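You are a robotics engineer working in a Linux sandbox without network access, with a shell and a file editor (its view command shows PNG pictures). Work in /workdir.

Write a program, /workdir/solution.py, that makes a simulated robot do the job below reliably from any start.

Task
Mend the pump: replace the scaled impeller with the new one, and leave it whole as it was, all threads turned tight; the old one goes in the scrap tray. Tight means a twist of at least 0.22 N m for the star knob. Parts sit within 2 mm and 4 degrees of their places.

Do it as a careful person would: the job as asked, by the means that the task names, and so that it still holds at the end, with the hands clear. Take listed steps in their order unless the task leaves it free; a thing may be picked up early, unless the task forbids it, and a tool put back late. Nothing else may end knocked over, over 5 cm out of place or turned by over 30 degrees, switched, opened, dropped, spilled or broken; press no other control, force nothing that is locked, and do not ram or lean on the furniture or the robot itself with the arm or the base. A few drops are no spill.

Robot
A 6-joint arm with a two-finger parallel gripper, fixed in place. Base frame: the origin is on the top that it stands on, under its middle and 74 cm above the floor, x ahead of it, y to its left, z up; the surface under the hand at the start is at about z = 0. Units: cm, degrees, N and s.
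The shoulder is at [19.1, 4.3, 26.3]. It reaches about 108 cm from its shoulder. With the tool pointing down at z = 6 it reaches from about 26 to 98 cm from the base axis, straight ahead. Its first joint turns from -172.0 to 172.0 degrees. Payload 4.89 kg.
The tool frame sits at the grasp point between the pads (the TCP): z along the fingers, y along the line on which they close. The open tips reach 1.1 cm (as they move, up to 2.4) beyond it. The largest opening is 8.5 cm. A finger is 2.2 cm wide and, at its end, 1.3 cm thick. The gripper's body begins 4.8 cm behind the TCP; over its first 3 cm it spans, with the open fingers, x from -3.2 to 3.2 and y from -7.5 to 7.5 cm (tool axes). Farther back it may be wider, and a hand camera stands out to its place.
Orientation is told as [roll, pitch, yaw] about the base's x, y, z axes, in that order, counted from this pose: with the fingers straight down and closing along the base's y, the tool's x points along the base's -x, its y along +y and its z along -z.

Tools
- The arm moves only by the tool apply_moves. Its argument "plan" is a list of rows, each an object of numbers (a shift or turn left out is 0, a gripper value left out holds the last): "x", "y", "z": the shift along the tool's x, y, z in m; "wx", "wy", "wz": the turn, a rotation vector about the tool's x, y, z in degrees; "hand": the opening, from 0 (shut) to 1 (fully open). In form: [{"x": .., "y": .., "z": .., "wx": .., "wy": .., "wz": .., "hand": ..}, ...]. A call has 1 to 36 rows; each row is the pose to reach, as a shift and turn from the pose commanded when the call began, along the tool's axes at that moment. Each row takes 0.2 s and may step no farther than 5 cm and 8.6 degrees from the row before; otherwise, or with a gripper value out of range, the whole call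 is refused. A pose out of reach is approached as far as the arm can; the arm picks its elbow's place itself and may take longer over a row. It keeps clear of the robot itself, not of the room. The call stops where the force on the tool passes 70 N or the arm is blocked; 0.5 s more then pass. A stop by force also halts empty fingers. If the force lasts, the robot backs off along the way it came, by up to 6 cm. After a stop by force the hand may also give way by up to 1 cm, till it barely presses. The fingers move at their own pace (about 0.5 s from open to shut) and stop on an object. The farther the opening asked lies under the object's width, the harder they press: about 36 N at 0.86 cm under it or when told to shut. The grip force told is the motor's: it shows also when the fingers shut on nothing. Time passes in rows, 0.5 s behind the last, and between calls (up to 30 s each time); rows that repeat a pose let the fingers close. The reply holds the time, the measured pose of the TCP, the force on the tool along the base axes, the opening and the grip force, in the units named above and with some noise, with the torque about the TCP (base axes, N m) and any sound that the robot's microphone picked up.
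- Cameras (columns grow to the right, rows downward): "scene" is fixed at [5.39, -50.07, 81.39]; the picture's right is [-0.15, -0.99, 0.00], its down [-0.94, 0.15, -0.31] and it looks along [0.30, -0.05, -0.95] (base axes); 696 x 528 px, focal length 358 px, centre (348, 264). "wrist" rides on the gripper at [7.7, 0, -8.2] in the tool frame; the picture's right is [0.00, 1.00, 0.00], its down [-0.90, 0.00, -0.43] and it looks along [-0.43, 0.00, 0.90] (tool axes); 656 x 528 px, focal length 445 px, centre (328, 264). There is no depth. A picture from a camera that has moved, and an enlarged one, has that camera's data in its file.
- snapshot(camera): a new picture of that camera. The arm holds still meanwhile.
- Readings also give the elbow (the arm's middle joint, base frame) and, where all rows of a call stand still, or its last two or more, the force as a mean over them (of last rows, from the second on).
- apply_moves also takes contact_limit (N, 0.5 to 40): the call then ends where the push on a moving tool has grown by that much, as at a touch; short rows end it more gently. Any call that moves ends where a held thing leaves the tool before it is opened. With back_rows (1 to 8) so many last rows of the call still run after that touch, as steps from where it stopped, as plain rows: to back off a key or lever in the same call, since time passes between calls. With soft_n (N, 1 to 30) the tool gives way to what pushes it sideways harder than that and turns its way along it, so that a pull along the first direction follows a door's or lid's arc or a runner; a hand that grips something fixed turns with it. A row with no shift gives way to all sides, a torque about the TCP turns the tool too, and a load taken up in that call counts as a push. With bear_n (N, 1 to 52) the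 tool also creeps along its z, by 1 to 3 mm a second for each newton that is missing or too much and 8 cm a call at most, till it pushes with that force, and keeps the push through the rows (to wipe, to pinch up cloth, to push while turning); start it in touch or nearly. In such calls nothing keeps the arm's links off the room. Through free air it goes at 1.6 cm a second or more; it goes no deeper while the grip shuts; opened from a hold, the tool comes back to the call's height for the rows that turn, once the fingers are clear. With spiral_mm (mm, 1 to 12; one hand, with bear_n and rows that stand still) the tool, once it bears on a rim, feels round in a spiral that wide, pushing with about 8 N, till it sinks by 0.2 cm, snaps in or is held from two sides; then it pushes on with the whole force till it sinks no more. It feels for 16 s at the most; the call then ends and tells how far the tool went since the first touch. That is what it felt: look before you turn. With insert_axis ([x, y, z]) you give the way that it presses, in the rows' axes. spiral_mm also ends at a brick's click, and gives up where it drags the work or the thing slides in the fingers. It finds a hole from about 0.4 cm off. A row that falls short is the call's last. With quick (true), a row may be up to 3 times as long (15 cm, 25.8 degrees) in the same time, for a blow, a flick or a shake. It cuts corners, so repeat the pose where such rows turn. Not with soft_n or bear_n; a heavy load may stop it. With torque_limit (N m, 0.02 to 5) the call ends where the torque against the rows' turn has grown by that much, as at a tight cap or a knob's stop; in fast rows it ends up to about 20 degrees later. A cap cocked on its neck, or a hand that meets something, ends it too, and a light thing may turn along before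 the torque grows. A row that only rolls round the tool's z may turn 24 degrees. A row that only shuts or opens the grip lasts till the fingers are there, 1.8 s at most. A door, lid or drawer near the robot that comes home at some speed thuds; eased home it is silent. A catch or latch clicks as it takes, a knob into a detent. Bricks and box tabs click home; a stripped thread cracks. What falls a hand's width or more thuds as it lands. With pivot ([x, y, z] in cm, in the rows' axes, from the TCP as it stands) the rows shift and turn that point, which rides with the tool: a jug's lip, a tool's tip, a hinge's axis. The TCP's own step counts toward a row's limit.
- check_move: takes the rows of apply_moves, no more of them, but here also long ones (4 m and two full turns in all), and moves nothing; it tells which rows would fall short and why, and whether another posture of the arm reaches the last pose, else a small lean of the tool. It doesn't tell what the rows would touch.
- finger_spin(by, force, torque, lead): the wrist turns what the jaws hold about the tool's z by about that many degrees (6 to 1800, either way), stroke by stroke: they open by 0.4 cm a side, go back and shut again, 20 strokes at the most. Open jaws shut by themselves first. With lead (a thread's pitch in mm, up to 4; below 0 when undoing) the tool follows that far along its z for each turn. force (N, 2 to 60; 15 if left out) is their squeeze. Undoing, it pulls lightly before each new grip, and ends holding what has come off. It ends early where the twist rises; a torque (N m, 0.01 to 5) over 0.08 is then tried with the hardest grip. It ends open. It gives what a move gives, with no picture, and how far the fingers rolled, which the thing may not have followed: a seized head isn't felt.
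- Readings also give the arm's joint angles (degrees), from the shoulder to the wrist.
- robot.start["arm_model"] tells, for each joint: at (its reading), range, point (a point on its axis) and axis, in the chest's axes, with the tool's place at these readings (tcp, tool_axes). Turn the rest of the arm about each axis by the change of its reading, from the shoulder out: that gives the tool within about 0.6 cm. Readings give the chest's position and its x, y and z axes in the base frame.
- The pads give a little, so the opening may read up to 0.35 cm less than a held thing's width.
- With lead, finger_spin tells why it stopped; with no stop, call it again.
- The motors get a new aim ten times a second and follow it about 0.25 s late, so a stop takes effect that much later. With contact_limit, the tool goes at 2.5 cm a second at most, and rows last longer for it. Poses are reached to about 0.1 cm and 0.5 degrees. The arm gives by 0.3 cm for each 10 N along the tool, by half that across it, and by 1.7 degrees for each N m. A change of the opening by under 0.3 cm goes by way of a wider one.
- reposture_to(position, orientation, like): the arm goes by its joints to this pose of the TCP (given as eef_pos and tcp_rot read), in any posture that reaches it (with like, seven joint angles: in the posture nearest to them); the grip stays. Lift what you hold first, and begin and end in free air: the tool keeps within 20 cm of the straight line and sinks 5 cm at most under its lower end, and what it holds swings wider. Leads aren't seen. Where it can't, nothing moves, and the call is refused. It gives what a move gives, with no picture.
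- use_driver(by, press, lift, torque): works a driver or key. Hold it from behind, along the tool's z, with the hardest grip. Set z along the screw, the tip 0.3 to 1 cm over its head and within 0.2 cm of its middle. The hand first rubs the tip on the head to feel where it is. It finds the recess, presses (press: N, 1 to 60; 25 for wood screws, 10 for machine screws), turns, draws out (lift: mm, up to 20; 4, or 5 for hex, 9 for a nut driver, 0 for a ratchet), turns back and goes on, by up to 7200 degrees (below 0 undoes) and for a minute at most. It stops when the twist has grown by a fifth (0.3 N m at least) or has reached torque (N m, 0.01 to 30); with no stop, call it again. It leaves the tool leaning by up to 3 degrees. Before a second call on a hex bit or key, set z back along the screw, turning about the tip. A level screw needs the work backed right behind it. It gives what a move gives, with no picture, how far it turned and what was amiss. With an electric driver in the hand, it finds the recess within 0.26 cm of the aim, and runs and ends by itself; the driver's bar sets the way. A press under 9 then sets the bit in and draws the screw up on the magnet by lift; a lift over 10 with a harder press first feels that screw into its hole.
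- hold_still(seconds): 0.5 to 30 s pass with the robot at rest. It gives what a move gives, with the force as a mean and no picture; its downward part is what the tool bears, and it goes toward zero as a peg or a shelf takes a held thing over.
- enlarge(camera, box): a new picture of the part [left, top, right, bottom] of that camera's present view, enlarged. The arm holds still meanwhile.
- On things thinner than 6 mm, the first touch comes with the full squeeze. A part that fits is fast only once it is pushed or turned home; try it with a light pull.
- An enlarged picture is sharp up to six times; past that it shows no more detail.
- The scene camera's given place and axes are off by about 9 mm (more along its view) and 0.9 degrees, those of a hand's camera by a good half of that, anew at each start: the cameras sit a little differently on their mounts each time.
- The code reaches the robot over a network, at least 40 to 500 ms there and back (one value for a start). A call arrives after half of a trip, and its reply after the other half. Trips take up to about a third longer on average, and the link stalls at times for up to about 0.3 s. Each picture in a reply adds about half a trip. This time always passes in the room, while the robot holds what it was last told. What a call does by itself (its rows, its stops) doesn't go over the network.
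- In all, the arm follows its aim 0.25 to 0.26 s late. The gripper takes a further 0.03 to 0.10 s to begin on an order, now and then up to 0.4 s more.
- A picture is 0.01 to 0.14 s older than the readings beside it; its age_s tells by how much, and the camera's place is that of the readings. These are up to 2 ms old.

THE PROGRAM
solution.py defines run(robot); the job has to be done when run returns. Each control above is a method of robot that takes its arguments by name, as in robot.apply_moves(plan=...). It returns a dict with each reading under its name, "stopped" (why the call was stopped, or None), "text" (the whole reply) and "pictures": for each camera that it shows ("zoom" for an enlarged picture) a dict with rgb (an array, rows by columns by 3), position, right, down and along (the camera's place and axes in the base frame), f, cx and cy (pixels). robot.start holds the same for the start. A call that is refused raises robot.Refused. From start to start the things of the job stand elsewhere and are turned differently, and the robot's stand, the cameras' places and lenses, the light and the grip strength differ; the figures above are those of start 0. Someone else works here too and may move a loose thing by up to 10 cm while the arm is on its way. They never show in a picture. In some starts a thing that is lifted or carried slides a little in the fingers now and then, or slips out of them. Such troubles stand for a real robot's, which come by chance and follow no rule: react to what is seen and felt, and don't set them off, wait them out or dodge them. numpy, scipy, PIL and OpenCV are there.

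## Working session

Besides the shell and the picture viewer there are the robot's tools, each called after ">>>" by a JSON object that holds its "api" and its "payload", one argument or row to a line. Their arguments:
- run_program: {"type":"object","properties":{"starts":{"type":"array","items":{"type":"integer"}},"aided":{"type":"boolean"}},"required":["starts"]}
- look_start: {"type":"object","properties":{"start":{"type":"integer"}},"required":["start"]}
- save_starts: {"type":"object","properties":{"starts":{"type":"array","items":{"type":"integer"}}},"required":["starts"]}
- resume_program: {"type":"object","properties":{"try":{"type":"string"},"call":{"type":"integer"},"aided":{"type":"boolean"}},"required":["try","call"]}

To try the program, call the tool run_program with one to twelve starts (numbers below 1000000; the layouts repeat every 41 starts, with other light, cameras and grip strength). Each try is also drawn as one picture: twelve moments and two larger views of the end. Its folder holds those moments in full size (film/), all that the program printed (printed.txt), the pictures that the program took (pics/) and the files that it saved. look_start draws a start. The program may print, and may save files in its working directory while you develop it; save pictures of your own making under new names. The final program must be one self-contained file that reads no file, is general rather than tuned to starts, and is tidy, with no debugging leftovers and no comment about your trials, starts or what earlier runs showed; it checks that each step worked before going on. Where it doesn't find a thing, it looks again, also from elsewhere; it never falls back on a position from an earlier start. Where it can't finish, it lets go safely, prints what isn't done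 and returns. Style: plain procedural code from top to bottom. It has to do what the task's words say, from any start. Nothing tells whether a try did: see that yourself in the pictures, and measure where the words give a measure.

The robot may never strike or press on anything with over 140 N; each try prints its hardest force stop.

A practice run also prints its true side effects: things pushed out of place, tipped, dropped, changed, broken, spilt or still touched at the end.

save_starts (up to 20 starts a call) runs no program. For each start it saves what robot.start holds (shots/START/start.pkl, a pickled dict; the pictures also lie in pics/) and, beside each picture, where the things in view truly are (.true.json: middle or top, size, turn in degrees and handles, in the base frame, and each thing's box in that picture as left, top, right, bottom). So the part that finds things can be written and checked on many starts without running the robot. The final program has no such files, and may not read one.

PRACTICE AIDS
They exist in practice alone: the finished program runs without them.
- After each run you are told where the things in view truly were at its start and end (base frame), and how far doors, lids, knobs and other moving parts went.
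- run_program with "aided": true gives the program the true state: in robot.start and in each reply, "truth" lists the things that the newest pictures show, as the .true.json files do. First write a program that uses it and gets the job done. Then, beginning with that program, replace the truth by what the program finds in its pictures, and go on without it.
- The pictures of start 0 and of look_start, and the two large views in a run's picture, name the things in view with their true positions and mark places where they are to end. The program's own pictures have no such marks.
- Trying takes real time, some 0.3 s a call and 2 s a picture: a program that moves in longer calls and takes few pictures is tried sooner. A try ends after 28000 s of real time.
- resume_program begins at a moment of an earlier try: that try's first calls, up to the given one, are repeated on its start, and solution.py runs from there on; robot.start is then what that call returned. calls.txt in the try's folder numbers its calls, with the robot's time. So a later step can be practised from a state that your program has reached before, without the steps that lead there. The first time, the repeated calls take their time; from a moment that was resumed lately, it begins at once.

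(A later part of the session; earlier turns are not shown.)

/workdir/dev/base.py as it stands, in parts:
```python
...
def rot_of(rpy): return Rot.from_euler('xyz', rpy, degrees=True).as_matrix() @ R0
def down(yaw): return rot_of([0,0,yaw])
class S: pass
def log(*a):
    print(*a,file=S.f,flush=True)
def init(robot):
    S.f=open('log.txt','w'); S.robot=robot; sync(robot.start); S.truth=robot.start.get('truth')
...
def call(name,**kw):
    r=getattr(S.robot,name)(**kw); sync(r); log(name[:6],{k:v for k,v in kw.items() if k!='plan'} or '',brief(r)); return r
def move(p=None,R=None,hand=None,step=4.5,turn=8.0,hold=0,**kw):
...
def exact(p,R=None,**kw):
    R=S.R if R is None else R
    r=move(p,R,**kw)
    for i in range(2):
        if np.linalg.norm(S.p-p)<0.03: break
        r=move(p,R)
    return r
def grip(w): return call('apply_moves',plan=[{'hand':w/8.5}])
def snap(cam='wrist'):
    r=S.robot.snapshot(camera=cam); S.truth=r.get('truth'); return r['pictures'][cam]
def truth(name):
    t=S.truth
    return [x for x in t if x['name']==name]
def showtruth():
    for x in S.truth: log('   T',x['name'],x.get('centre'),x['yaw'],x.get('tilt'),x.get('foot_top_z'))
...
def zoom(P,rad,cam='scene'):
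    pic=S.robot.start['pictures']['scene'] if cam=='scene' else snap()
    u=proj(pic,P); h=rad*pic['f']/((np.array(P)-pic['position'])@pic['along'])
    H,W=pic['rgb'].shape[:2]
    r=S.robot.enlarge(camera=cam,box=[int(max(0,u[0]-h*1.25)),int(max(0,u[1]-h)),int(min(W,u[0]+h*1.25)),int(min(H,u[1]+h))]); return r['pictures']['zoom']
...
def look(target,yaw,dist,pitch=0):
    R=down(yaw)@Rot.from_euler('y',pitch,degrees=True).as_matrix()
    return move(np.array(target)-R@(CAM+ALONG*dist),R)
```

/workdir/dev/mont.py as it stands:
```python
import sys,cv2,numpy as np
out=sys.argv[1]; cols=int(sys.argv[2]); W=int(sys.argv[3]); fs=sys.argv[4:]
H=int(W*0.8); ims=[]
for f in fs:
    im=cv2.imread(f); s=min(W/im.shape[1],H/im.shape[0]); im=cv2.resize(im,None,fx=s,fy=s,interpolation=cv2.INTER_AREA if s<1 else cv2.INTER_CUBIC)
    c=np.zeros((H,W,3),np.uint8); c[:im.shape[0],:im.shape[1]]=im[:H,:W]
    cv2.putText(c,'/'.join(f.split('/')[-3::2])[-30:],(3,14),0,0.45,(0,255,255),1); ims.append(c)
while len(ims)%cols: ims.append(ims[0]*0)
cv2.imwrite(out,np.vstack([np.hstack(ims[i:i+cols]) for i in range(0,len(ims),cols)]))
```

```bash
cd /workdir; d=$(ls -d runs/* | tail -1); ls $d/pics/*.png | xargs -n1 basename | tr '\n' ' '; grep -v "T \(star\|pump\|scra\|leaf\)" $d/log.txt | cut -c1-220 | sed 's/ torque=\[[^]]*\]//; s/ grippe=[0-9.]*//; s/clock=[0-9.]* //'
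```

```text
119_scene.png 125_wrist.png 127_wrist.png 134_wrist.png 135_zoom.png 137_wrist.png 140_wrist.png 144_wrist.png 146_wrist.png 147_zoom.png 149_wrist.png 150_zoom.png 152_wrist.png 153_zoom.png 156_wrist.png 158_wrist.png 162_wrist.png 164_wrist.png 166_wrist.png 167_zoom.png 169_wrist.png hold_s {'seconds': 0.5} eef_po=[50.06, 25.24, 23.36] tcp_ro=[0.4, -0.7, 89.3] force=[0.0, 0.0, -0.5] grip_w=8.53 mean force: [-0.07, -0.03, 0.01]
apply_  eef_po=[50.07, 25.65, 17.68] tcp_ro=[0.3, 0.4, 90.2] force=[0.2, 0.2, 0.3] grip_w=4.03 
apply_  eef_po=[49.83, 25.41, 13.47] tcp_ro=[-0.2, 0.0, 90.2] force=[-1.0, -0.2, 0.1] grip_w=4.03 
apply_  eef_po=[50.04, 25.53, 13.28] tcp_ro=[-0.2, 0.0, 89.7] force=[0.4, 0.5, 0.3] grip_w=4.03 
apply_  eef_po=[50.05, 25.5, 13.29] tcp_ro=[0.3, -0.1, 89.7] force=[-0.1, 0.0, 1.0] grip_w=4.03 
apply_  eef_po=[50.04, 25.5, 13.3] tcp_ro=[0.3, -0.1, 90.2] force=[-0.3, -0.8, 1.0] grip_w=2.22 mean force: [-0.09, 0.03, 0.5]
   T new impeller [65.5, 18.3, 3.5] 148.0 0 [0.0, 7.0]
   T scaled impeller [50.0, 25.5, 9.4] 180.0 0 [5.9, 12.9]
apply_  eef_po=[50.02, 25.49, 13.88] tcp_ro=[0.3, -0.1, 90.2] force=[0.5, -0.3, -0.8] grip_w=2.22 mean force: [0.11, -0.09, -1.38]
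apply_  eef_po=[49.99, 25.5, 14.48] tcp_ro=[0.3, -0.1, 90.2] force=[0.0, -0.2, -2.3] grip_w=2.22 mean force: [0.33, 0.29, -1.37]
apply_  eef_po=[49.99, 25.41, 15.1] tcp_ro=[0.3, -0.1, 90.2] force=[0.5, 0.2, -1.4] grip_w=2.22 mean force: [0.28, 0.37, -1.18]
apply_  eef_po=[50.0, 25.39, 15.68] tcp_ro=[0.2, -0.4, 90.2] force=[1.6, 2.1, -2.3] grip_w=2.22 mean force: [0.67, 1.92, -1.81]
apply_  eef_po=[49.98, 25.41, 16.22] tcp_ro=[0.3, -0.1, 90.2] force=[0.6, 1.1, -0.9] grip_w=2.22 mean force: [-0.13, 0.15, -1.32]
apply_  eef_po=[50.12, 25.51, 22.06] tcp_ro=[0.3, -0.1, 90.2] force=[-0.1, 0.4, -0.9] grip_w=2.22 mean force: [0.02, -0.14, -0.84]
   T new impeller [65.5, 18.3, 3.5] 148.0 0 [0.0, 7.0]
   T scaled impeller [50.1, 25.5, 18.2] 180.0 0 [14.6, 21.7]
apply_  eef_po=[34.65, 27.75, 21.84] tcp_ro=[0.2, -0.1, 90.2] force=[0.0, -0.3, -1.7] grip_w=2.22 
apply_  eef_po=[34.65, 27.5, 9.45] tcp_ro=[0.2, -0.1, 90.2] force=[0.0, 0.3, -0.4] grip_w=2.22 
apply_ {'contact_limit': 4} eef_po=[34.68, 27.47, 7.81] tcp_ro=[0.2, -0.1, 90.2] force=[-0.5, 1.0, 0.8] grip_w=2.22 stoppe=stopped in row 5: the force on the tool chan
   T new impeller [65.5, 18.3, 3.5] 148.0 0 [0.0, 7.0]
   T scaled impeller [34.6, 27.5, 3.9] 180.0 0 [0.4, 7.4]
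apply_  eef_po=[34.68, 27.47, 7.8] tcp_ro=[0.2, -0.1, 90.2] force=[0.0, -0.7, 0.0] grip_w=4.07 mean force: [0.1, -0.31, 0.18]
apply_  eef_po=[34.69, 27.47, 23.95] tcp_ro=[0.1, -0.1, 90.2] force=[-0.9, -0.6, -0.8] grip_w=4.07 
   T new impeller [65.5, 18.3, 3.5] 148.0 0 [0.0, 7.0]
   T scaled impeller [34.6, 27.5, 3.9] 180.0 0 [0.4, 7.4]
apply_  eef_po=[49.95, 28.77, 18.11] tcp_ro=[0.6, 25.7, 89.8] force=[-1.4, 0.1, 0.6] grip_w=4.07 
apply_  eef_po=[50.22, 24.56, 19.04] tcp_ro=[-0.6, -0.3, 90.1] force=[1.2, -0.3, -1.0] grip_w=4.07 
apply_  eef_po=[49.82, 26.69, 18.92] tcp_ro=[0.0, 12.3, 90.1] force=[0.2, 0.1, 0.0] grip_w=4.07 
apply_  eef_po=[50.03, 25.59, 23.91] tcp_ro=[0.1, -0.1, 90.2] force=[-0.6, -0.1, 0.2] grip_w=4.07 
apply_  eef_po=[65.57, 18.13, 23.96] tcp_ro=[0.5, -0.1, 89.8] force=[1.0, -0.1, 0.7] grip_w=4.07 
apply_  eef_po=[65.36, 18.34, 11.97] tcp_ro=[-0.1, 0.1, 89.8] force=[-0.3, -0.2, 0.6] grip_w=4.07 
apply_  eef_po=[65.74, 18.28, 7.44] tcp_ro=[-0.1, 0.1, 90.3] force=[-0.3, -0.1, -0.5] grip_w=4.07 
apply_  eef_po=[65.51, 18.26, 7.47] tcp_ro=[-0.3, -0.4, 89.9] force=[0.1, -0.3, 0.7] grip_w=4.07 
apply_  eef_po=[65.49, 18.24, 7.35] tcp_ro=[-0.1, 0.2, 89.9] force=[-1.1, 0.1, -0.1] grip_w=4.07 
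apply_  eef_po=[65.45, 18.36, 7.37] tcp_ro=[0.2, 0.1, 89.9] force=[-0.3, 0.9, 1.1] grip_w=2.2 mean force: [-0.26, 0.26, 0.54]
   T new impeller [65.5, 18.3, 3.5] 149.0 0 [0.0, 7.0]
   T scaled impeller [34.6, 27.5, 3.9] 180.0 0 [0.4, 7.4]
apply_  eef_po=[65.6, 18.26, 23.86] tcp_ro=[0.2, 0.1, 89.9] force=[0.1, -0.5, -1.2] grip_w=2.2 mean force: [-0.44, 0.17, -0.84]
   T new impeller [65.6, 18.2, 20.0] 149.0 0 [16.5, 23.5]
   T scaled impeller [34.6, 27.5, 3.9] 180.0 0 [0.4, 7.4]
apply_  eef_po=[49.77, 25.41, 21.05] tcp_ro=[0.2, 0.1, 89.9] force=[0.0, 0.3, -2.0] grip_w=2.2 mean force: [-0.84, 0.18, -1.51]
   T new impeller [49.8, 25.4, 17.2] 149.0 0 [13.6, 20.7]
   T scaled impeller [34.6, 27.5, 3.9] 180.0 0 [0.4, 7.4]
accuracy
0.03 0 [ 0.006 -0.006  0.029] [0.014 0.106 0.011] [0.2, 0.1, 89.9]
0.03 0 [ 0.005 -0.025  0.017] [-0.005  0.015 -0.027] [0.2, 0.1, 89.9]
0.03 0 [ 0.022  0.016 -0.012] [-0.022 -0.016 -0.028] [0.2, 0.1, 89.9]
0.03 0 [-0.027 -0.013  0.001] [ 0.027  0.013 -0.001] [0.2, 0.1, 89.9]
0.03 1 [-0.026 -0.002 -0.014] [0.026 0.002 0.014] [0.2, 0.1, 89.9]
0.03 1 [-0.023 -0.017 -0.01 ] [0.023 0.017 0.01 ] [0.2, 0.1, 89.9]
0.03 1 [ 0.011  0.028 -0.003] [-0.011 -0.028  0.003] [0.2, 0.1, 89.9]
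0.03 1 [ 0.026 -0.013  0.007] [ 0.074 -0.017  0.043] [0.2, 0.1, 89.9]
0.1 0 [ 0.077  0.008 -0.063] [-0.087  0.002  0.013] [0.2, 0.1, 89.9]
0.1 0 [-0.088 -0.043  0.021] [ 0.098  0.043 -0.011] [0.2, 0.1, 89.9]
0.1 0 [-0.097 -0.02  -0.015] [-0.013  0.05  -0.025] [0.2, 0.1, 89.9]
0.1 0 [0.079 0.031 0.052] [-0.079 -0.041  0.018] [0.2, 0.1, 89.9]
0.1 1 [-0.064 -0.013  0.076] [0.084 0.023 0.044] [0.2, 0.1, 89.9]
0.1 1 [ 0.06  -0.051  0.061] [-0.06   0.051 -0.071] [0.2, 0.1, 89.9]
0.1 1 [0.085 0.049 0.017] [ 0.005 -0.079  0.043] [0.2, 0.1, 89.9]
0.1 1 [-0.013  0.059  0.08 ] [ 0.023  0.051 -0.01 ] [0.2, 0.1, 89.9]
0.3 0 [0.239 0.175 0.047] [-0.009 -0.045 -0.067] [0.2, 0.1, 89.9]
0.3 0 [-0.264 -0.001  0.143] [-0.036  0.011  0.077] [0.2, 0.1, 89.9]
0.3 0 [-0.273  0.084  0.091] [ 0.003 -0.034 -0.041] [0.2, 0.1, 89.9]
0.3 0 [ 0.137 -0.233 -0.13 ] [0.033 0.033 0.02 ] [0.2, 0.1, 89.9]
0.3 1 [-0.061 -0.164  0.244] [ 0.011 -0.056 -0.004] [0.2, 0.1, 89.9]
0.3 1 [-0.229  0.152 -0.12 ] [-0.121  0.088  0.02 ] [0.2, 0.1, 89.9]
0.3 1 [0.22  0.184 0.088] [ 0.04  -0.034 -0.018] [0.2, 0.1, 89.9]
0.3 1 [-0.286  0.007  0.089] [ 0.046  0.033 -0.019] [0.2, 0.1, 89.9]
1.0 0 [ 0.463 -0.285  0.84 ] [0.007 0.025 0.01 ] [0.2, 0.1, 89.9]
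1.0 0 [-0.755 -0.378  0.535] [-0.025 -0.052 -0.075] [0.2, 0.1, 89.9]
1.0 0 [0.024 0.995 0.094] [-0.034 -0.005  0.086] [0.2, 0.1, 89.9]
1.0 0 [-0.481 -0.287 -0.829] [ 0.131 -0.013 -0.061] [0.2, 0.1, 89.9]
1.0 1 [-0.83   0.41   0.378] [-0.02   0.03  -0.008] [0.2, 0.1, 89.9]
1.0 1 [ 0.573 -0.334  0.748] [0.007 0.024 0.132] [0.2, 0.1, 89.9]
1.0 1 [-0.173  0.95  -0.261] [-0.007 -0.04   0.041] [0.2, 0.1, 89.9]
1.0 1 [-0.57   0.193  0.799] [-0.    -0.103 -0.049] [0.2, 0.1, 89.9]
[47.66, 26.92, 24.12] [0.2, 0.1, 89.9]
[47.66, 26.92, 24.12] [0.2, 0.1, 89.9]
[47.66, 26.92, 24.12] [0.2, 0.1, 89.9]
[47.66, 26.92, 24.12] [0.2, 0.1, 89.9]
```

```bash
cd /workdir; d=runs/007_start12; python3 dev/mont.py dev/a.png 3 620 $d/pics/{135_zoom,144_wrist,147_zoom,150_zoom,158_wrist,166_wrist,167_zoom,169_wrist,156_wrist}.png; grep -n snapshot $d/calls.txt | tail -2; grep -o "stoppe=.*" $d/log.txt
```

```text
147:147 517.8 s snapshot
150:150 520.6 s snapshot
stoppe=stopped in row 5: the force on the tool changed by as much as was asked; the commanded pose now lies on the row's line, as far along as the tool got stopped in row 5: the force on the tool changed by as much as was asked; the commanded pose now lies on the row's line, as far along as the tool got
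```

View /workdir/dev/a.png

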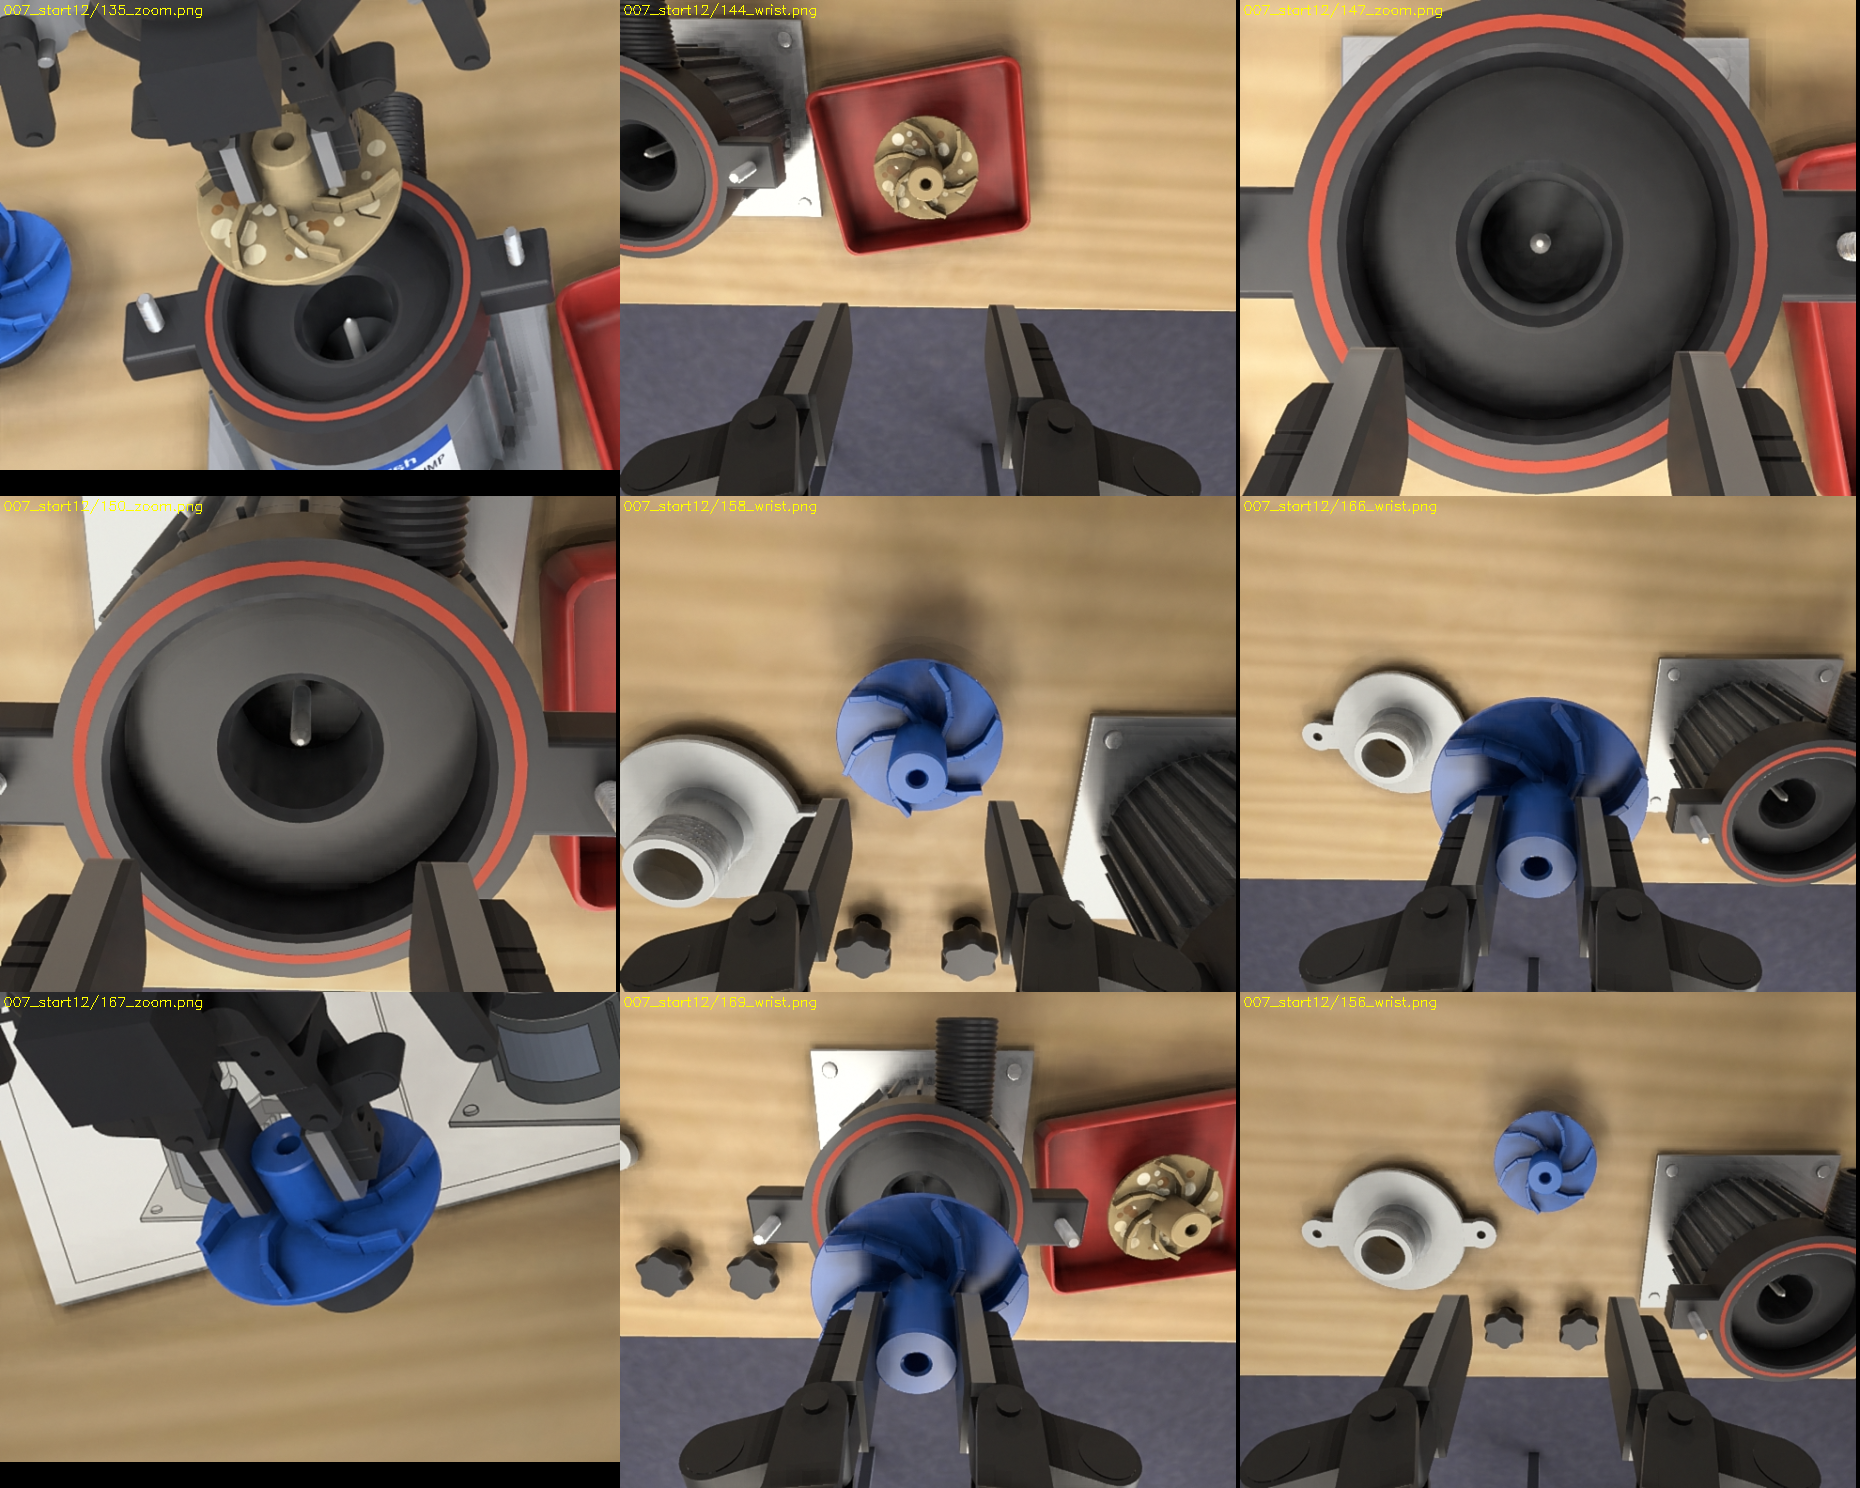

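```bash
cd /workdir; cat dev/base.py > solution.py; cat >> solution.py <<'EOF'
def szoom(P,rad): zoom(P,rad)
def run(robot):
    init(robot); snap()
    r=robot.snapshot(camera='scene'); robot.start['pictures']=r['pictures']
    call('hold_still',seconds=0.5)
    exact([50.15,25.5,18],down(90),step=1)
    move([50.15,25.5,12.8],contact_limit=6,step=0.5); snap(); showtruth()
    call('apply_moves',plan=[{}]*10,bear_n=12,spiral_mm=4); snap(); showtruth()
    grip(4); move([50,25.5,24]); snap(); showtruth()
    c=truth('pump cover')[0]; p=c['centre']; yaw=(c['yaw']+90)%180
    move([p[0],p[1],24],down(yaw),hand=6/8.5); exact([p[0],p[1],5.0],step=3); grip(0); move([p[0],p[1],24]); move([50,25.5,24],down(90)); snap(); showtruth()
    exact([50.0,25.5,18.5],down(90),step=1); snap(); showtruth()
    move([50,25.5,15.0],contact_limit=6,step=0.5); snap(); showtruth()
    call('apply_moves',plan=[{}]*10,bear_n=12,spiral_mm=4); snap(); showtruth()
    grip(6); move([50,25.5,24]); snap(); showtruth()
    for k,tx in zip(truth('star knob'),(56.6,43.4)):
        p=k['centre']; yaw=(k['yaw']-60)%60+60
        move([p[0],p[1],24],down(yaw),hand=5.5/8.5); exact([p[0],p[1],3.0],step=3); snap(); grip(0); move([p[0],p[1],24]); move([tx,25.5,24],down(90)); snap(); showtruth()
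        exact([tx,25.5,17],step=2); snap()
        move([tx,25.5,15.0],contact_limit=4,step=0.3); snap(); showtruth()
        if tx>50: call('apply_moves',plan=[{}]*10,bear_n=8,spiral_mm=3); snap(); showtruth()
        for i in range(5):
            r=call('finger_spin',by=1800,force=30,lead=1.0,torque=0.3); snap(); showtruth()
            if r['stopped']: break
        move(S.p+[0,0,9]); move(R=down(90))
EOF
```

```text
(no output)
```

>>> {"api": "resume_program", "payload": {
  "try": "runs/007_start12",
  "call": 150,
  "aided": true
}}

```text
start 12: the program ran to its end; ended at 959 s after 79 calls; force stops 0; side effects: none; picture: runs/008_start12/film.png
truly, at the start (base frame, cm): new impeller middle [65.5, 18.3, 3.5], turned 148.0 degrees; pump cover middle [50.0, 25.5, 13.1], turned 180.0 degrees; star knob middle [56.6, 25.5, 13.3], turned 180.0 degrees; star knob middle [43.4, 25.5, 13.3], turned 180.0 degrees; scaled impeller middle [50.0, 25.5, 9.4], turned 180.0 degrees; pump scrap top [34.7, 27.5, 0.4], turned -170.0 degrees; scrap tray middle [34.7, 27.5, 1.8], turned -170.0 degrees
truly, at the end (base frame, cm): new impeller middle [49.9, 25.5, 9.4], turned 149.0 degrees; pump cover middle [75.8, 23.3, 2.5], turned 177.0 degrees; star knob middle [56.6, 25.5, 13.4], turned 91.0 degrees; star knob middle [43.4, 25.5, 13.4], turned -11.0 degrees; scaled impeller middle [34.6, 27.5, 3.9], turned 180.0 degrees; pump scrap top [34.7, 27.5, 0.4], turned -170.0 degrees; scrap tray middle [34.7, 27.5, 1.8], turned -170.0 degrees; leaflet middle [64.0, -6.0, 13.3], turned -173.0 degrees
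```

```bash
cd /workdir; cat > dev/showlog.py <<'EOF'
import sys,re
last={}
for l in open(sys.argv[1]):
    l=l.rstrip()
    if l.startswith('   T'):
        if last.get(l): continue
        last[l]=1
    l=re.sub(r' grippe=[0-9.]*| clock=[0-9.]*','',l); l=l.replace('; the commanded pose now lies on the row\'s line, as far along as the tool got','').replace('the force on the tool changed by as much as was asked','touch')
    l=re.sub(r'stoppe=.*?(mean force|fingers rolled|stopped:)',r'\1',l) if 'stopped:' in l else l
    print(l[:int(sys.argv[2]) if len(sys.argv)>2 else 400].replace(', ',','))
EOF
d=$(ls -d runs/* | tail -1); ls $d/pics/*.png | xargs -n1 basename | tr '\n' ' '; python3 dev/showlog.py $d/log.txt
```

```text
171_wrist.png 173_wrist.png 174_scene.png 179_wrist.png 181_wrist.png 184_wrist.png 193_wrist.png 197_wrist.png 199_wrist.png 202_wrist.png 205_wrist.png 210_wrist.png 214_wrist.png 218_wrist.png 220_wrist.png 222_wrist.png 225_wrist.png 228_wrist.png 230_wrist.png 237_wrist.png 242_wrist.png 246_wrist.png 248_wrist.png 251_wrist.png 254_wrist.png 256_wrist.png hold_s {'seconds': 0.5} eef_po=[49.8,25.43,21.01] tcp_ro=[0.2,0.2,90.0] force=[-0.1,0.0,-1.4] torque=[0.02,0.02,-0.02] grip_w=2.2 mean force: [0.04,-0.03,-1.2]
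apply_  eef_po=[50.23,25.6,17.99] tcp_ro=[0.1,0.1,90.0] force=[-0.8,0.6,-1.3] torque=[0.0,0.01,0.01] grip_w=2.2
apply_  eef_po=[50.14,25.51,17.98] tcp_ro=[-0.1,-0.1,90.0] force=[-0.5,0.4,-2.2] torque=[-0.04,0.0,0.0] grip_w=2.2
apply_ {'contact_limit': 6} eef_po=[50.08,25.53,13.24] tcp_ro=[-0.2,-0.1,90.0] force=[-0.5,-0.2,-0.2] torque=[0.02,0.0,0.0] grip_w=2.2 stoppe=stopped in row 11: touch stopped in row 11: touch
   T new impeller [50.1,25.5,9.4] 149.0 0 [5.9,12.9]
   T pump cover [77.3,24.9,2.5] -180.0 0 [0.0,5.0]
   T star knob [62.5,33.9,1.4] 117.0 0 [0.0,2.7]
   T star knob [69.1,33.7,1.4] 180.0 0 [0.0,2.7]
   T scaled impeller [34.6,27.5,3.9] 180.0 0 [0.4,7.4]
   T pump scrap None -170.0 None None
   T scrap tray [34.7,27.5,1.8] -170.0 0 [0.0,3.5]
   T leaflet [64.0,-6.0,13.3] -173.0 0 [0.0,26.5]
apply_ {'bear_n': 12,'spiral_mm': 4} eef_po=[49.85,25.57,13.25] tcp_ro=[-0.9,0.6,90.0] force=[0.3,-0.3,0.7] torque=[0.02,-0.05,0.01] grip_w=2.2 stoppe=stopped in row 10: it sank and bears again,or is held from two sides; the commanded pose is now the measured one mean force: [-0.37,-1.33,6.43] | the tool went since the first touch: [-0.22,0.05,0.03] | stopped in row 10: it sank and b
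   T new impeller [49.9,25.5,9.4] 149.0 1 [5.8,13.1]
apply_  eef_po=[49.84,25.58,13.25] tcp_ro=[-0.9,0.6,90.0] force=[0.8,0.0,0.1] torque=[-0.04,-0.01,0.03] grip_w=4.0 mean force: [0.31,-0.21,0.33]
apply_  eef_po=[49.87,25.45,24.04] tcp_ro=[-1.0,0.6,90.0] force=[0.5,-0.3,0.5] torque=[0.01,-0.01,-0.01] grip_w=4.0
   T new impeller [50.0,25.5,9.4] 149.0 0 [5.9,12.9]
apply_  eef_po=[77.34,24.98,24.11] tcp_ro=[0.3,0.2,90.1] force=[0.2,-0.1,0.2] torque=[-0.01,-0.03,-0.01] grip_w=6.03
apply_  eef_po=[77.52,24.9,6.63] tcp_ro=[1.9,-0.3,90.1] force=[-5.3,-1.7,36.1] torque=[0.05,1.48,0.04] grip_w=6.44
apply_  eef_po=[77.42,24.85,3.43] tcp_ro=[-1.8,0.4,89.7] force=[0.3,-1.2,6.2] torque=[0.07,-0.06,0.04] grip_w=6.27
apply_  eef_po=[77.25,24.89,4.97] tcp_ro=[0.3,0.4,90.1] force=[0.5,-0.4,3.3] torque=[0.02,0.04,0.0] grip_w=6.36
apply_  eef_po=[77.32,24.91,5.11] tcp_ro=[0.2,0.3,90.1] force=[-0.2,1.0,5.6] torque=[-0.05,-0.04,0.0] grip_w=3.2 mean force: [0.07,0.54,5.72]
apply_  eef_po=[77.29,25.22,23.57] tcp_ro=[0.5,0.3,90.1] force=[-0.5,0.2,-0.5] torque=[0.0,0.0,0.01] grip_w=3.2
apply_  eef_po=[49.88,25.07,24.16] tcp_ro=[0.2,0.2,90.1] force=[0.5,-0.3,0.3] torque=[0.03,-0.04,0.0] grip_w=3.2
   T pump cover [75.8,23.3,2.5] 177.0 0 [0.0,5.0]
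apply_  eef_po=[50.15,25.51,18.47] tcp_ro=[-0.4,-0.2,90.1] force=[-0.5,-0.4,0.2] torque=[0.0,-0.03,0.03] grip_w=3.2
apply_  eef_po=[49.97,25.56,18.47] tcp_ro=[0.2,0.2,90.1] force=[-0.3,0.9,-0.1] torque=[0.0,0.02,0.01] grip_w=3.2
apply_  eef_po=[49.96,25.56,18.46] tcp_ro=[0.1,-0.3,90.1] force=[-0.4,-0.8,-1.4] torque=[-0.01,0.0,-0.02] grip_w=3.2
apply_ {'contact_limit': 6} eef_po=[50.1,25.56,15.14] tcp_ro=[0.1,-0.3,90.1] force=[0.1,0.4,-0.9] torque=[0.01,0.01,0.0] grip_w=3.2
apply_ {'bear_n': 12,'spiral_mm': 4} eef_po=[50.15,25.61,12.95] tcp_ro=[-0.1,-0.2,90.1] force=[0.7,-1.3,8.7] torque=[-0.05,-0.02,0.02] grip_w=3.25 mean force: [0.4,-1.2,7.03] | the tool went since the first touch: [0.02,0.02,-0.06]
   T new impeller [49.9,25.5,9.4] 149.0 0 [5.9,12.9]
apply_  eef_po=[50.17,25.61,13.07] tcp_ro=[0.0,-0.2,90.1] force=[-0.1,0.1,3.6] torque=[0.01,0.06,-0.01] grip_w=6.36 mean force: [0.12,-0.37,2.89]
apply_  eef_po=[49.78,25.58,23.74] tcp_ro=[0.2,-0.4,90.1] force=[0.5,-0.2,-0.8] torque=[-0.02,0.0,0.01] grip_w=6.02
apply_  eef_po=[62.88,33.78,23.86] tcp_ro=[0.1,0.4,116.8] force=[0.0,-0.7,-0.3] torque=[0.02,0.02,0.01] grip_w=5.55
apply_  eef_po=[62.43,34.0,2.86] tcp_ro=[-0.1,0.3,116.7] force=[0.3,-0.4,-0.1] torque=[0.01,0.0,0.0] grip_w=5.55
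apply_  eef_po=[62.41,33.84,3.1] tcp_ro=[-0.1,0.3,116.7] force=[0.1,-0.2,0.6] torque=[0.01,0.0,0.01] grip_w=5.55
apply_  eef_po=[62.44,34.0,3.01] tcp_ro=[0.2,0.8,117.2] force=[0.0,0.6,-0.2] torque=[-0.04,-0.02,0.0] grip_w=5.55
apply_  eef_po=[62.46,33.97,3.01] tcp_ro=[0.6,0.4,117.2] force=[0.1,-0.9,-0.5] torque=[0.02,-0.04,0.01] grip_w=3.76 mean force: [-0.08,-0.05,-0.14]
apply_  eef_po=[62.27,33.58,23.99] tcp_ro=[0.4,0.5,117.1] force=[0.8,0.3,-0.9] torque=[0.0,0.03,-0.02] grip_w=3.76
apply_  eef_po=[56.67,25.9,24.03] tcp_ro=[-0.2,-0.2,90.0] force=[0.0,-0.1,-0.3] torque=[-0.01,0.02,0.03] grip_w=3.76
   T star knob [56.7,25.8,22.2] 90.0 0 [20.8,23.6]
apply_  eef_po=[56.63,25.4,17.06] tcp_ro=[-0.1,-0.1,90.1] force=[0.2,0.3,-0.4] torque=[-0.01,0.01,0.01] grip_w=3.76
apply_  eef_po=[56.69,25.49,16.93] tcp_ro=[-0.1,-0.1,89.7] force=[0.0,0.3,-0.9] torque=[-0.03,-0.01,-0.01] grip_w=3.76
apply_  eef_po=[56.54,25.5,17.01] tcp_ro=[-0.1,-0.1,90.1] force=[-0.1,-1.2,0.0] torque=[0.01,0.0,0.0] grip_w=3.76
apply_ {'contact_limit': 4} eef_po=[56.61,25.56,15.8] tcp_ro=[-0.3,-0.5,90.2] force=[0.8,3.3,0.2] torque=[0.03,0.06,-0.01] grip_w=3.76 stoppe=stopped in row 6: touch stopped in row 6: touch
   T star knob [56.6,25.5,14.0] 90.0 0 [12.6,15.3]
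apply_ {'bear_n': 8,'spiral_mm': 3} eef_po=[56.61,25.57,15.8] tcp_ro=[-0.3,-0.4,90.1] force=[1.3,-1.1,0.8] torque=[0.02,-0.02,-0.02] grip_w=3.76 stoppe=stopped in row 10: it sank and bears again,or is held from two sides; the commanded pose is now the measured one mean force: [0.86,2.33,7.88] | the tool went since the first touch: [0.0,0.01,0.0] | stopped in row 10: it sank and bears
finger {'by': 1800,'force': 30,'lead': 1.0,'torque': 0.3} eef_po=[56.63,25.51,15.51] tcp_ro=[0.0,0.3,-140.3] force=[-0.4,0.0,-0.2] torque=[-0.02,0.01,0.03] grip_w=5.51 mean force: [-0.16,0.15,-0.23] | fingers rolled: 1130.0 | strokes: 7
   T star knob [56.6,25.5,13.6] 38.0 0 [12.3,15.0]
finger {'by': 1800,'force': 30,'lead': 1.0,'torque': 0.3} eef_po=[56.67,25.48,15.48] tcp_ro=[0.1,0.2,-140.8] force=[0.3,-0.9,-0.7] torque=[0.0,-0.03,0.0] grip_w=5.57 mean force: [-0.46,0.11,0.04] | fingers rolled: 900.0 | strokes: 6
   T star knob [56.6,25.5,13.4] -143.0 0 [12.0,14.7]
finger {'by': 1800,'force': 30,'lead': 1.0,'torque': 0.3} eef_po=[56.63,25.47,15.43] tcp_ro=[0.1,-0.2,-37.0] force=[0.3,0.0,-0.1] torque=[0.0,0.01,-0.01] grip_w=5.64 mean force: [0.27,0.11,0.11] | fingers rolled: 111.0 | strokes: 3 | stopped: the twist at the wrist rose to the torque asked for
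   T star knob [56.6,25.5,13.4] 91.0 0 [12.0,14.7]
apply_  eef_po=[56.62,25.48,24.74] tcp_ro=[0.1,-0.2,-37.0] force=[-0.4,0.3,-0.3] torque=[0.0,0.02,0.0] grip_w=5.64
apply_  eef_po=[56.63,25.49,24.43] tcp_ro=[-0.1,0.2,90.3] force=[-0.1,0.4,-0.5] torque=[0.0,0.03,0.02] grip_w=5.64
apply_  eef_po=[69.24,33.66,23.98] tcp_ro=[0.4,0.0,59.7] force=[0.4,-0.7,0.3] torque=[0.03,0.02,0.01] grip_w=5.55
apply_  eef_po=[69.15,33.71,3.13] tcp_ro=[0.4,-0.1,59.8] force=[-0.1,-0.3,-0.3] torque=[0.02,0.0,0.04] grip_w=5.55
apply_  eef_po=[69.07,33.74,2.99] tcp_ro=[0.3,-0.1,59.8] force=[0.2,-0.3,1.0] torque=[-0.04,0.0,0.04] grip_w=5.55
apply_  eef_po=[69.04,33.61,2.97] tcp_ro=[0.3,-0.1,59.8] force=[0.6,0.0,-0.5] torque=[0.02,0.04,0.0] grip_w=5.55
apply_  eef_po=[69.08,33.61,2.99] tcp_ro=[0.4,-0.1,59.8] force=[-0.7,0.7,0.9] torque=[0.02,0.02,0.0] grip_w=3.81 mean force: [0.09,0.09,0.34]
apply_  eef_po=[69.0,33.83,24.02] tcp_ro=[0.3,-0.1,59.8] force=[0.8,0.2,0.5] torque=[-0.01,0.05,0.01] grip_w=3.78
apply_  eef_po=[43.6,25.41,23.92] tcp_ro=[0.0,0.2,89.8] force=[0.2,0.0,0.2] torque=[-0.01,0.01,0.0] grip_w=3.78
   T star knob [43.6,25.5,22.1] -150.0 0 [20.8,23.5]
apply_  eef_po=[43.24,25.51,17.06] tcp_ro=[0.0,0.2,89.7] force=[0.2,1.3,-0.6] torque=[0.01,-0.02,-0.01] grip_w=3.78
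apply_  eef_po=[43.38,25.59,16.97] tcp_ro=[0.0,0.2,89.8] force=[0.1,-0.6,-0.2] torque=[-0.03,0.01,0.0] grip_w=3.78
apply_  eef_po=[43.37,25.57,16.97] tcp_ro=[0.0,0.2,89.7] force=[-0.2,0.4,-0.7] torque=[-0.01,-0.01,-0.02] grip_w=3.78
apply_ {'contact_limit': 4} eef_po=[43.44,25.49,16.12] tcp_ro=[0.0,0.2,89.7] force=[-0.4,-0.7,0.0] torque=[0.02,0.01,-0.01] grip_w=3.78 stoppe=stopped in row 5: touch stopped in row 5: touch
   T star knob [43.4,25.6,14.3] -150.0 1 [12.9,15.7]
finger {'by': 1800,'force': 30,'lead': 1.0,'torque': 0.3} eef_po=[43.38,25.46,15.91] tcp_ro=[0.0,0.7,-130.6] force=[-0.5,-0.6,0.0] torque=[0.02,-0.01,0.0] grip_w=5.57 mean force: [-0.16,0.04,0.09] | fingers rolled: 1120.0 | strokes: 7
   T star knob [43.4,25.5,13.7] 169.0 0 [12.4,15.1]
finger {'by': 1800,'force': 30,'lead': 1.0,'torque': 0.3} eef_po=[43.4,25.48,15.63] tcp_ro=[0.0,0.3,-131.5] force=[0.9,0.3,-0.6] torque=[0.02,0.01,-0.01] grip_w=5.57 mean force: [0.03,0.31,0.08] | fingers rolled: 900.0 | strokes: 6
   T star knob [43.4,25.5,13.5] -12.0 0 [12.1,14.8]
finger {'by': 1800,'force': 30,'lead': 1.0,'torque': 0.3} eef_po=[43.38,25.53,15.55] tcp_ro=[0.8,-0.5,-70.7] force=[0.3,-0.2,-0.3] torque=[0.01,-0.01,0.0] grip_w=5.57 mean force: [0.11,0.01,-0.14] | fingers rolled: 311.0 | strokes: 4 | stopped: the twist at the wrist rose to the torque asked for
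   T star knob [43.4,25.5,13.4] -11.0 0 [12.0,14.7]
apply_  eef_po=[43.41,25.48,24.47] tcp_ro=[0.9,-0.5,-70.7] force=[-0.4,-1.0,-0.4] torque=[-0.03,0.04,-0.02] grip_w=5.57
apply_  eef_po=[43.33,25.51,24.52] tcp_ro=[0.1,-0.2,89.8] force=[0.3,-0.4,0.6] torque=[0.0,-0.02,0.0] grip_w=5.57
```

```bash
cd /workdir; ls -ld --time-style=full-iso runs/*; d=runs/008_start12; python3 dev/mont.py dev/a.png 3 520 $d/pics/{184_wrist,193_wrist,210_wrist,218_wrist,220_wrist,256_wrist}.png
```

```text
drwxr-xr-x 4 agent agent 4096 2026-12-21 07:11:56.086739082 +0000 runs/003_start1
drwxr-xr-x 4 agent agent 4096 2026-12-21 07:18:34.414752811 +0000 runs/004_start12
drwxr-xr-x 4 agent agent 4096 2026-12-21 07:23:40.658763365 +0000 runs/005_start12
drwxr-xr-x 4 agent agent 4096 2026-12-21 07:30:47.174778065 +0000 runs/006_start12
drwxr-xr-x 4 agent agent 4096 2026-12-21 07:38:24.526793827 +0000 runs/007_start12
drwxr-xr-x 4 agent agent 4096 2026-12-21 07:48:45.370815224 +0000 runs/008_start12
```

View /workdir/dev/a.png

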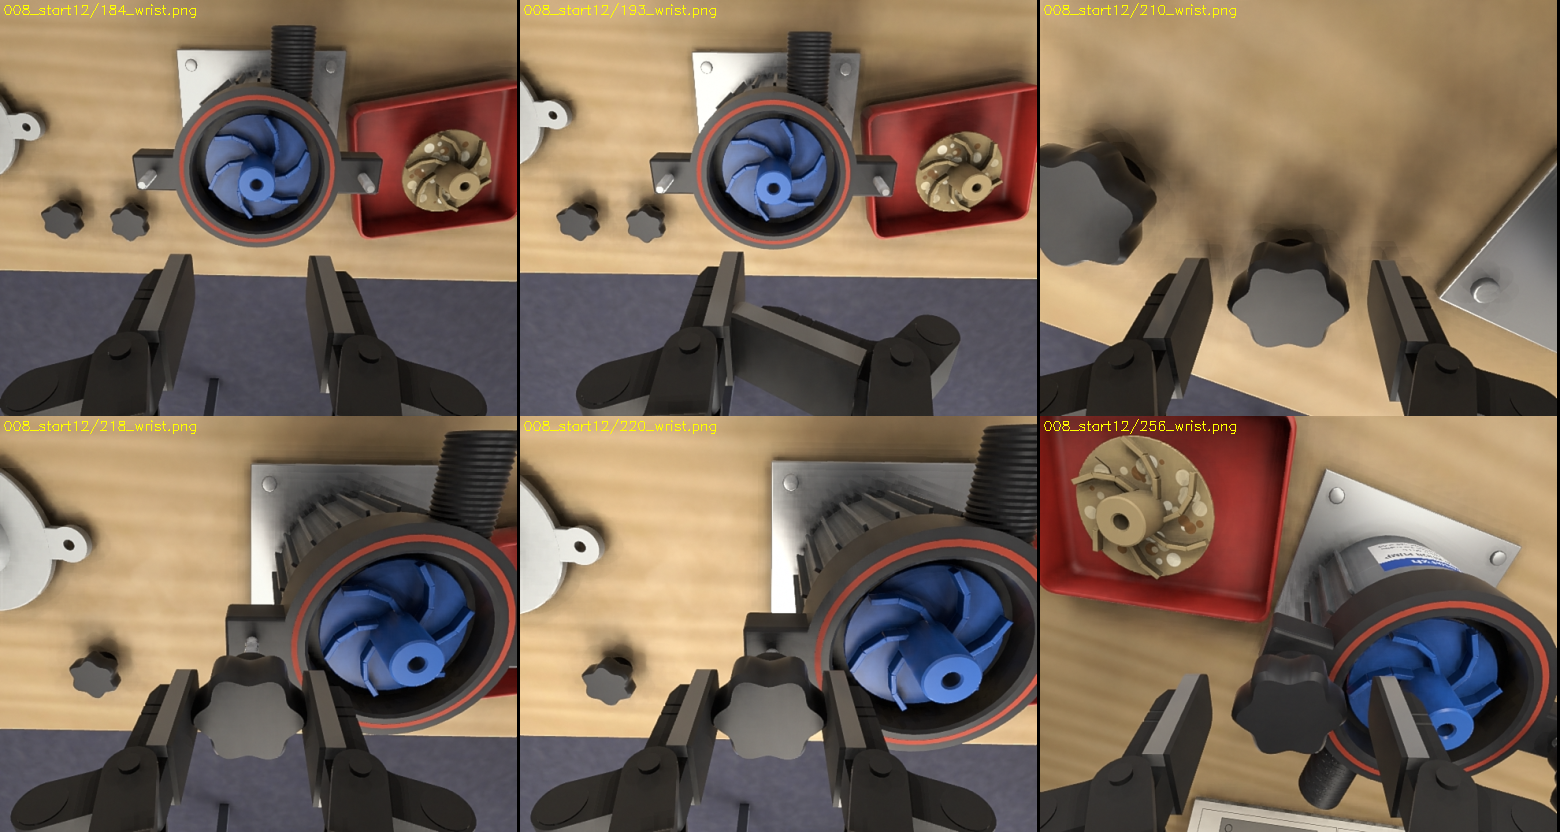

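```bash
cd /workdir; python3 - <<'EOF'
import pickle,numpy as np,sys
sys.path.insert(0,'dev')
from base import *
for s in (0,1,7,9,19,27,33,37):
    d=pickle.load(open(f'shots/{s}/start.pkl','rb')); w=d['pictures']['wrist']; R=rot_of(d['tcp_rot'])
    print(s,np.round(R.T@(w['position']-d['eef_pos']),2),np.round(R.T@w['along'],4),np.round(R.T@w['right'],4),d['elbow'],w['rgb'].shape,d['pictures']['scene']['rgb'].shape)
EOF
python3 dev/mont.py dev/a.png 2 696 shots/{7,27,29,39}/pics/000_scene.png
cat dev/base.py > solution.py; cat >> solution.py <<'EOF'
def heading(p):
    return np.degrees(np.arctan2(p[1],p[0]-6)-np.arcsin(13.3/np.hypot(p[0]-6,p[1])))
def run(robot):
    init(robot)
    c=np.array(truth('pump cover')[0]['centre'],float); c[:2]+=np.random.default_rng().normal(size=2)
    q=S.r['joint angles']
    if abs((q[0]-heading(S.p)+180)%360-180)>30:
        log('flipped',q)
        move([S.p[0],S.p[1],max(S.p[2],42)])
        h=heading(c)
        try: call('reposture_to',position=[c[0],c[1],45],orientation=[0,0,0],like=[h,15,0,80,95,90,h]); log(S.r['joint angles'])
        except robot.Refused as e: log('refused',e)
    h=heading(c)
    move([S.p[0],S.p[1],max(S.p[2],38)])
    move([c[0],c[1],42],down(h)); snap(); log(S.r['joint angles'],h); snap('scene')
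    for dy in (-90,90):
        move([c[0],c[1],42],down(h+dy)); snap()
    c=np.array(truth('pump cover')[0]['centre'],float)
    for dy,dist,pitch in ((135,20,0),(45,19,25),(-45,26,0),(-135,18,0)):
        look(c,h+dy,dist,pitch); snap(); log(S.r['joint angles'])
    move([c[0],c[1],30],down(h))
EOF
```

```text
0 [ 7.71  0.06 -8.29] [-4.304e-01 -6.000e-04  9.027e-01] [1.e-04 1.e+00 8.e-04] [6.73, -0.13, 69.09] (528, 656, 3) (528, 696, 3)
1 [ 7.59 -0.   -8.35] [-4.305e-01  3.000e-04  9.025e-01] [-9.e-04  1.e+00 -6.e-04] [4.28, -11.92, 67.14] (528, 656, 3) (528, 696, 3)
7 [ 7.77  0.08 -8.36] [-4.306e-01 -7.000e-04  9.026e-01] [-4.e-04  1.e+00  7.e-04] [2.22, -42.3, 29.61] (528, 656, 3) (528, 696, 3)
9 [ 7.76 -0.01 -8.28] [-4.306e-01  4.000e-04  9.025e-01] [2.e-03 1.e+00 5.e-04] [5.81, 0.85, 68.9] (528, 656, 3) (528, 696, 3)
19 [ 7.7   0.04 -8.28] [-4.307e-01 -1.000e-04  9.026e-01] [6.e-04 1.e+00 5.e-04] [0.23, 7.23, 68.06] (528, 656, 3) (528, 696, 3)
27 [ 7.71  0.06 -8.31] [-0.4307  0.0011  0.9025] [ 4.e-04  1.e+00 -9.e-04] [2.52, -42.33, 23.83] (528, 656, 3) (528, 696, 3)
33 [ 7.62  0.03 -8.34] [-4.296e-01 -4.000e-04  9.031e-01] [-4.e-04  1.e+00  2.e-04] [5.69, 4.47, 68.66] (528, 656, 3) (528, 696, 3)
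37 [ 7.65 -0.06 -8.29] [-0.4295 -0.001   0.9031] [-8.e-04  1.e+00  8.e-04] [-6.5, 6.25, 66.45] (528, 656, 3) (528, 696, 3)
```

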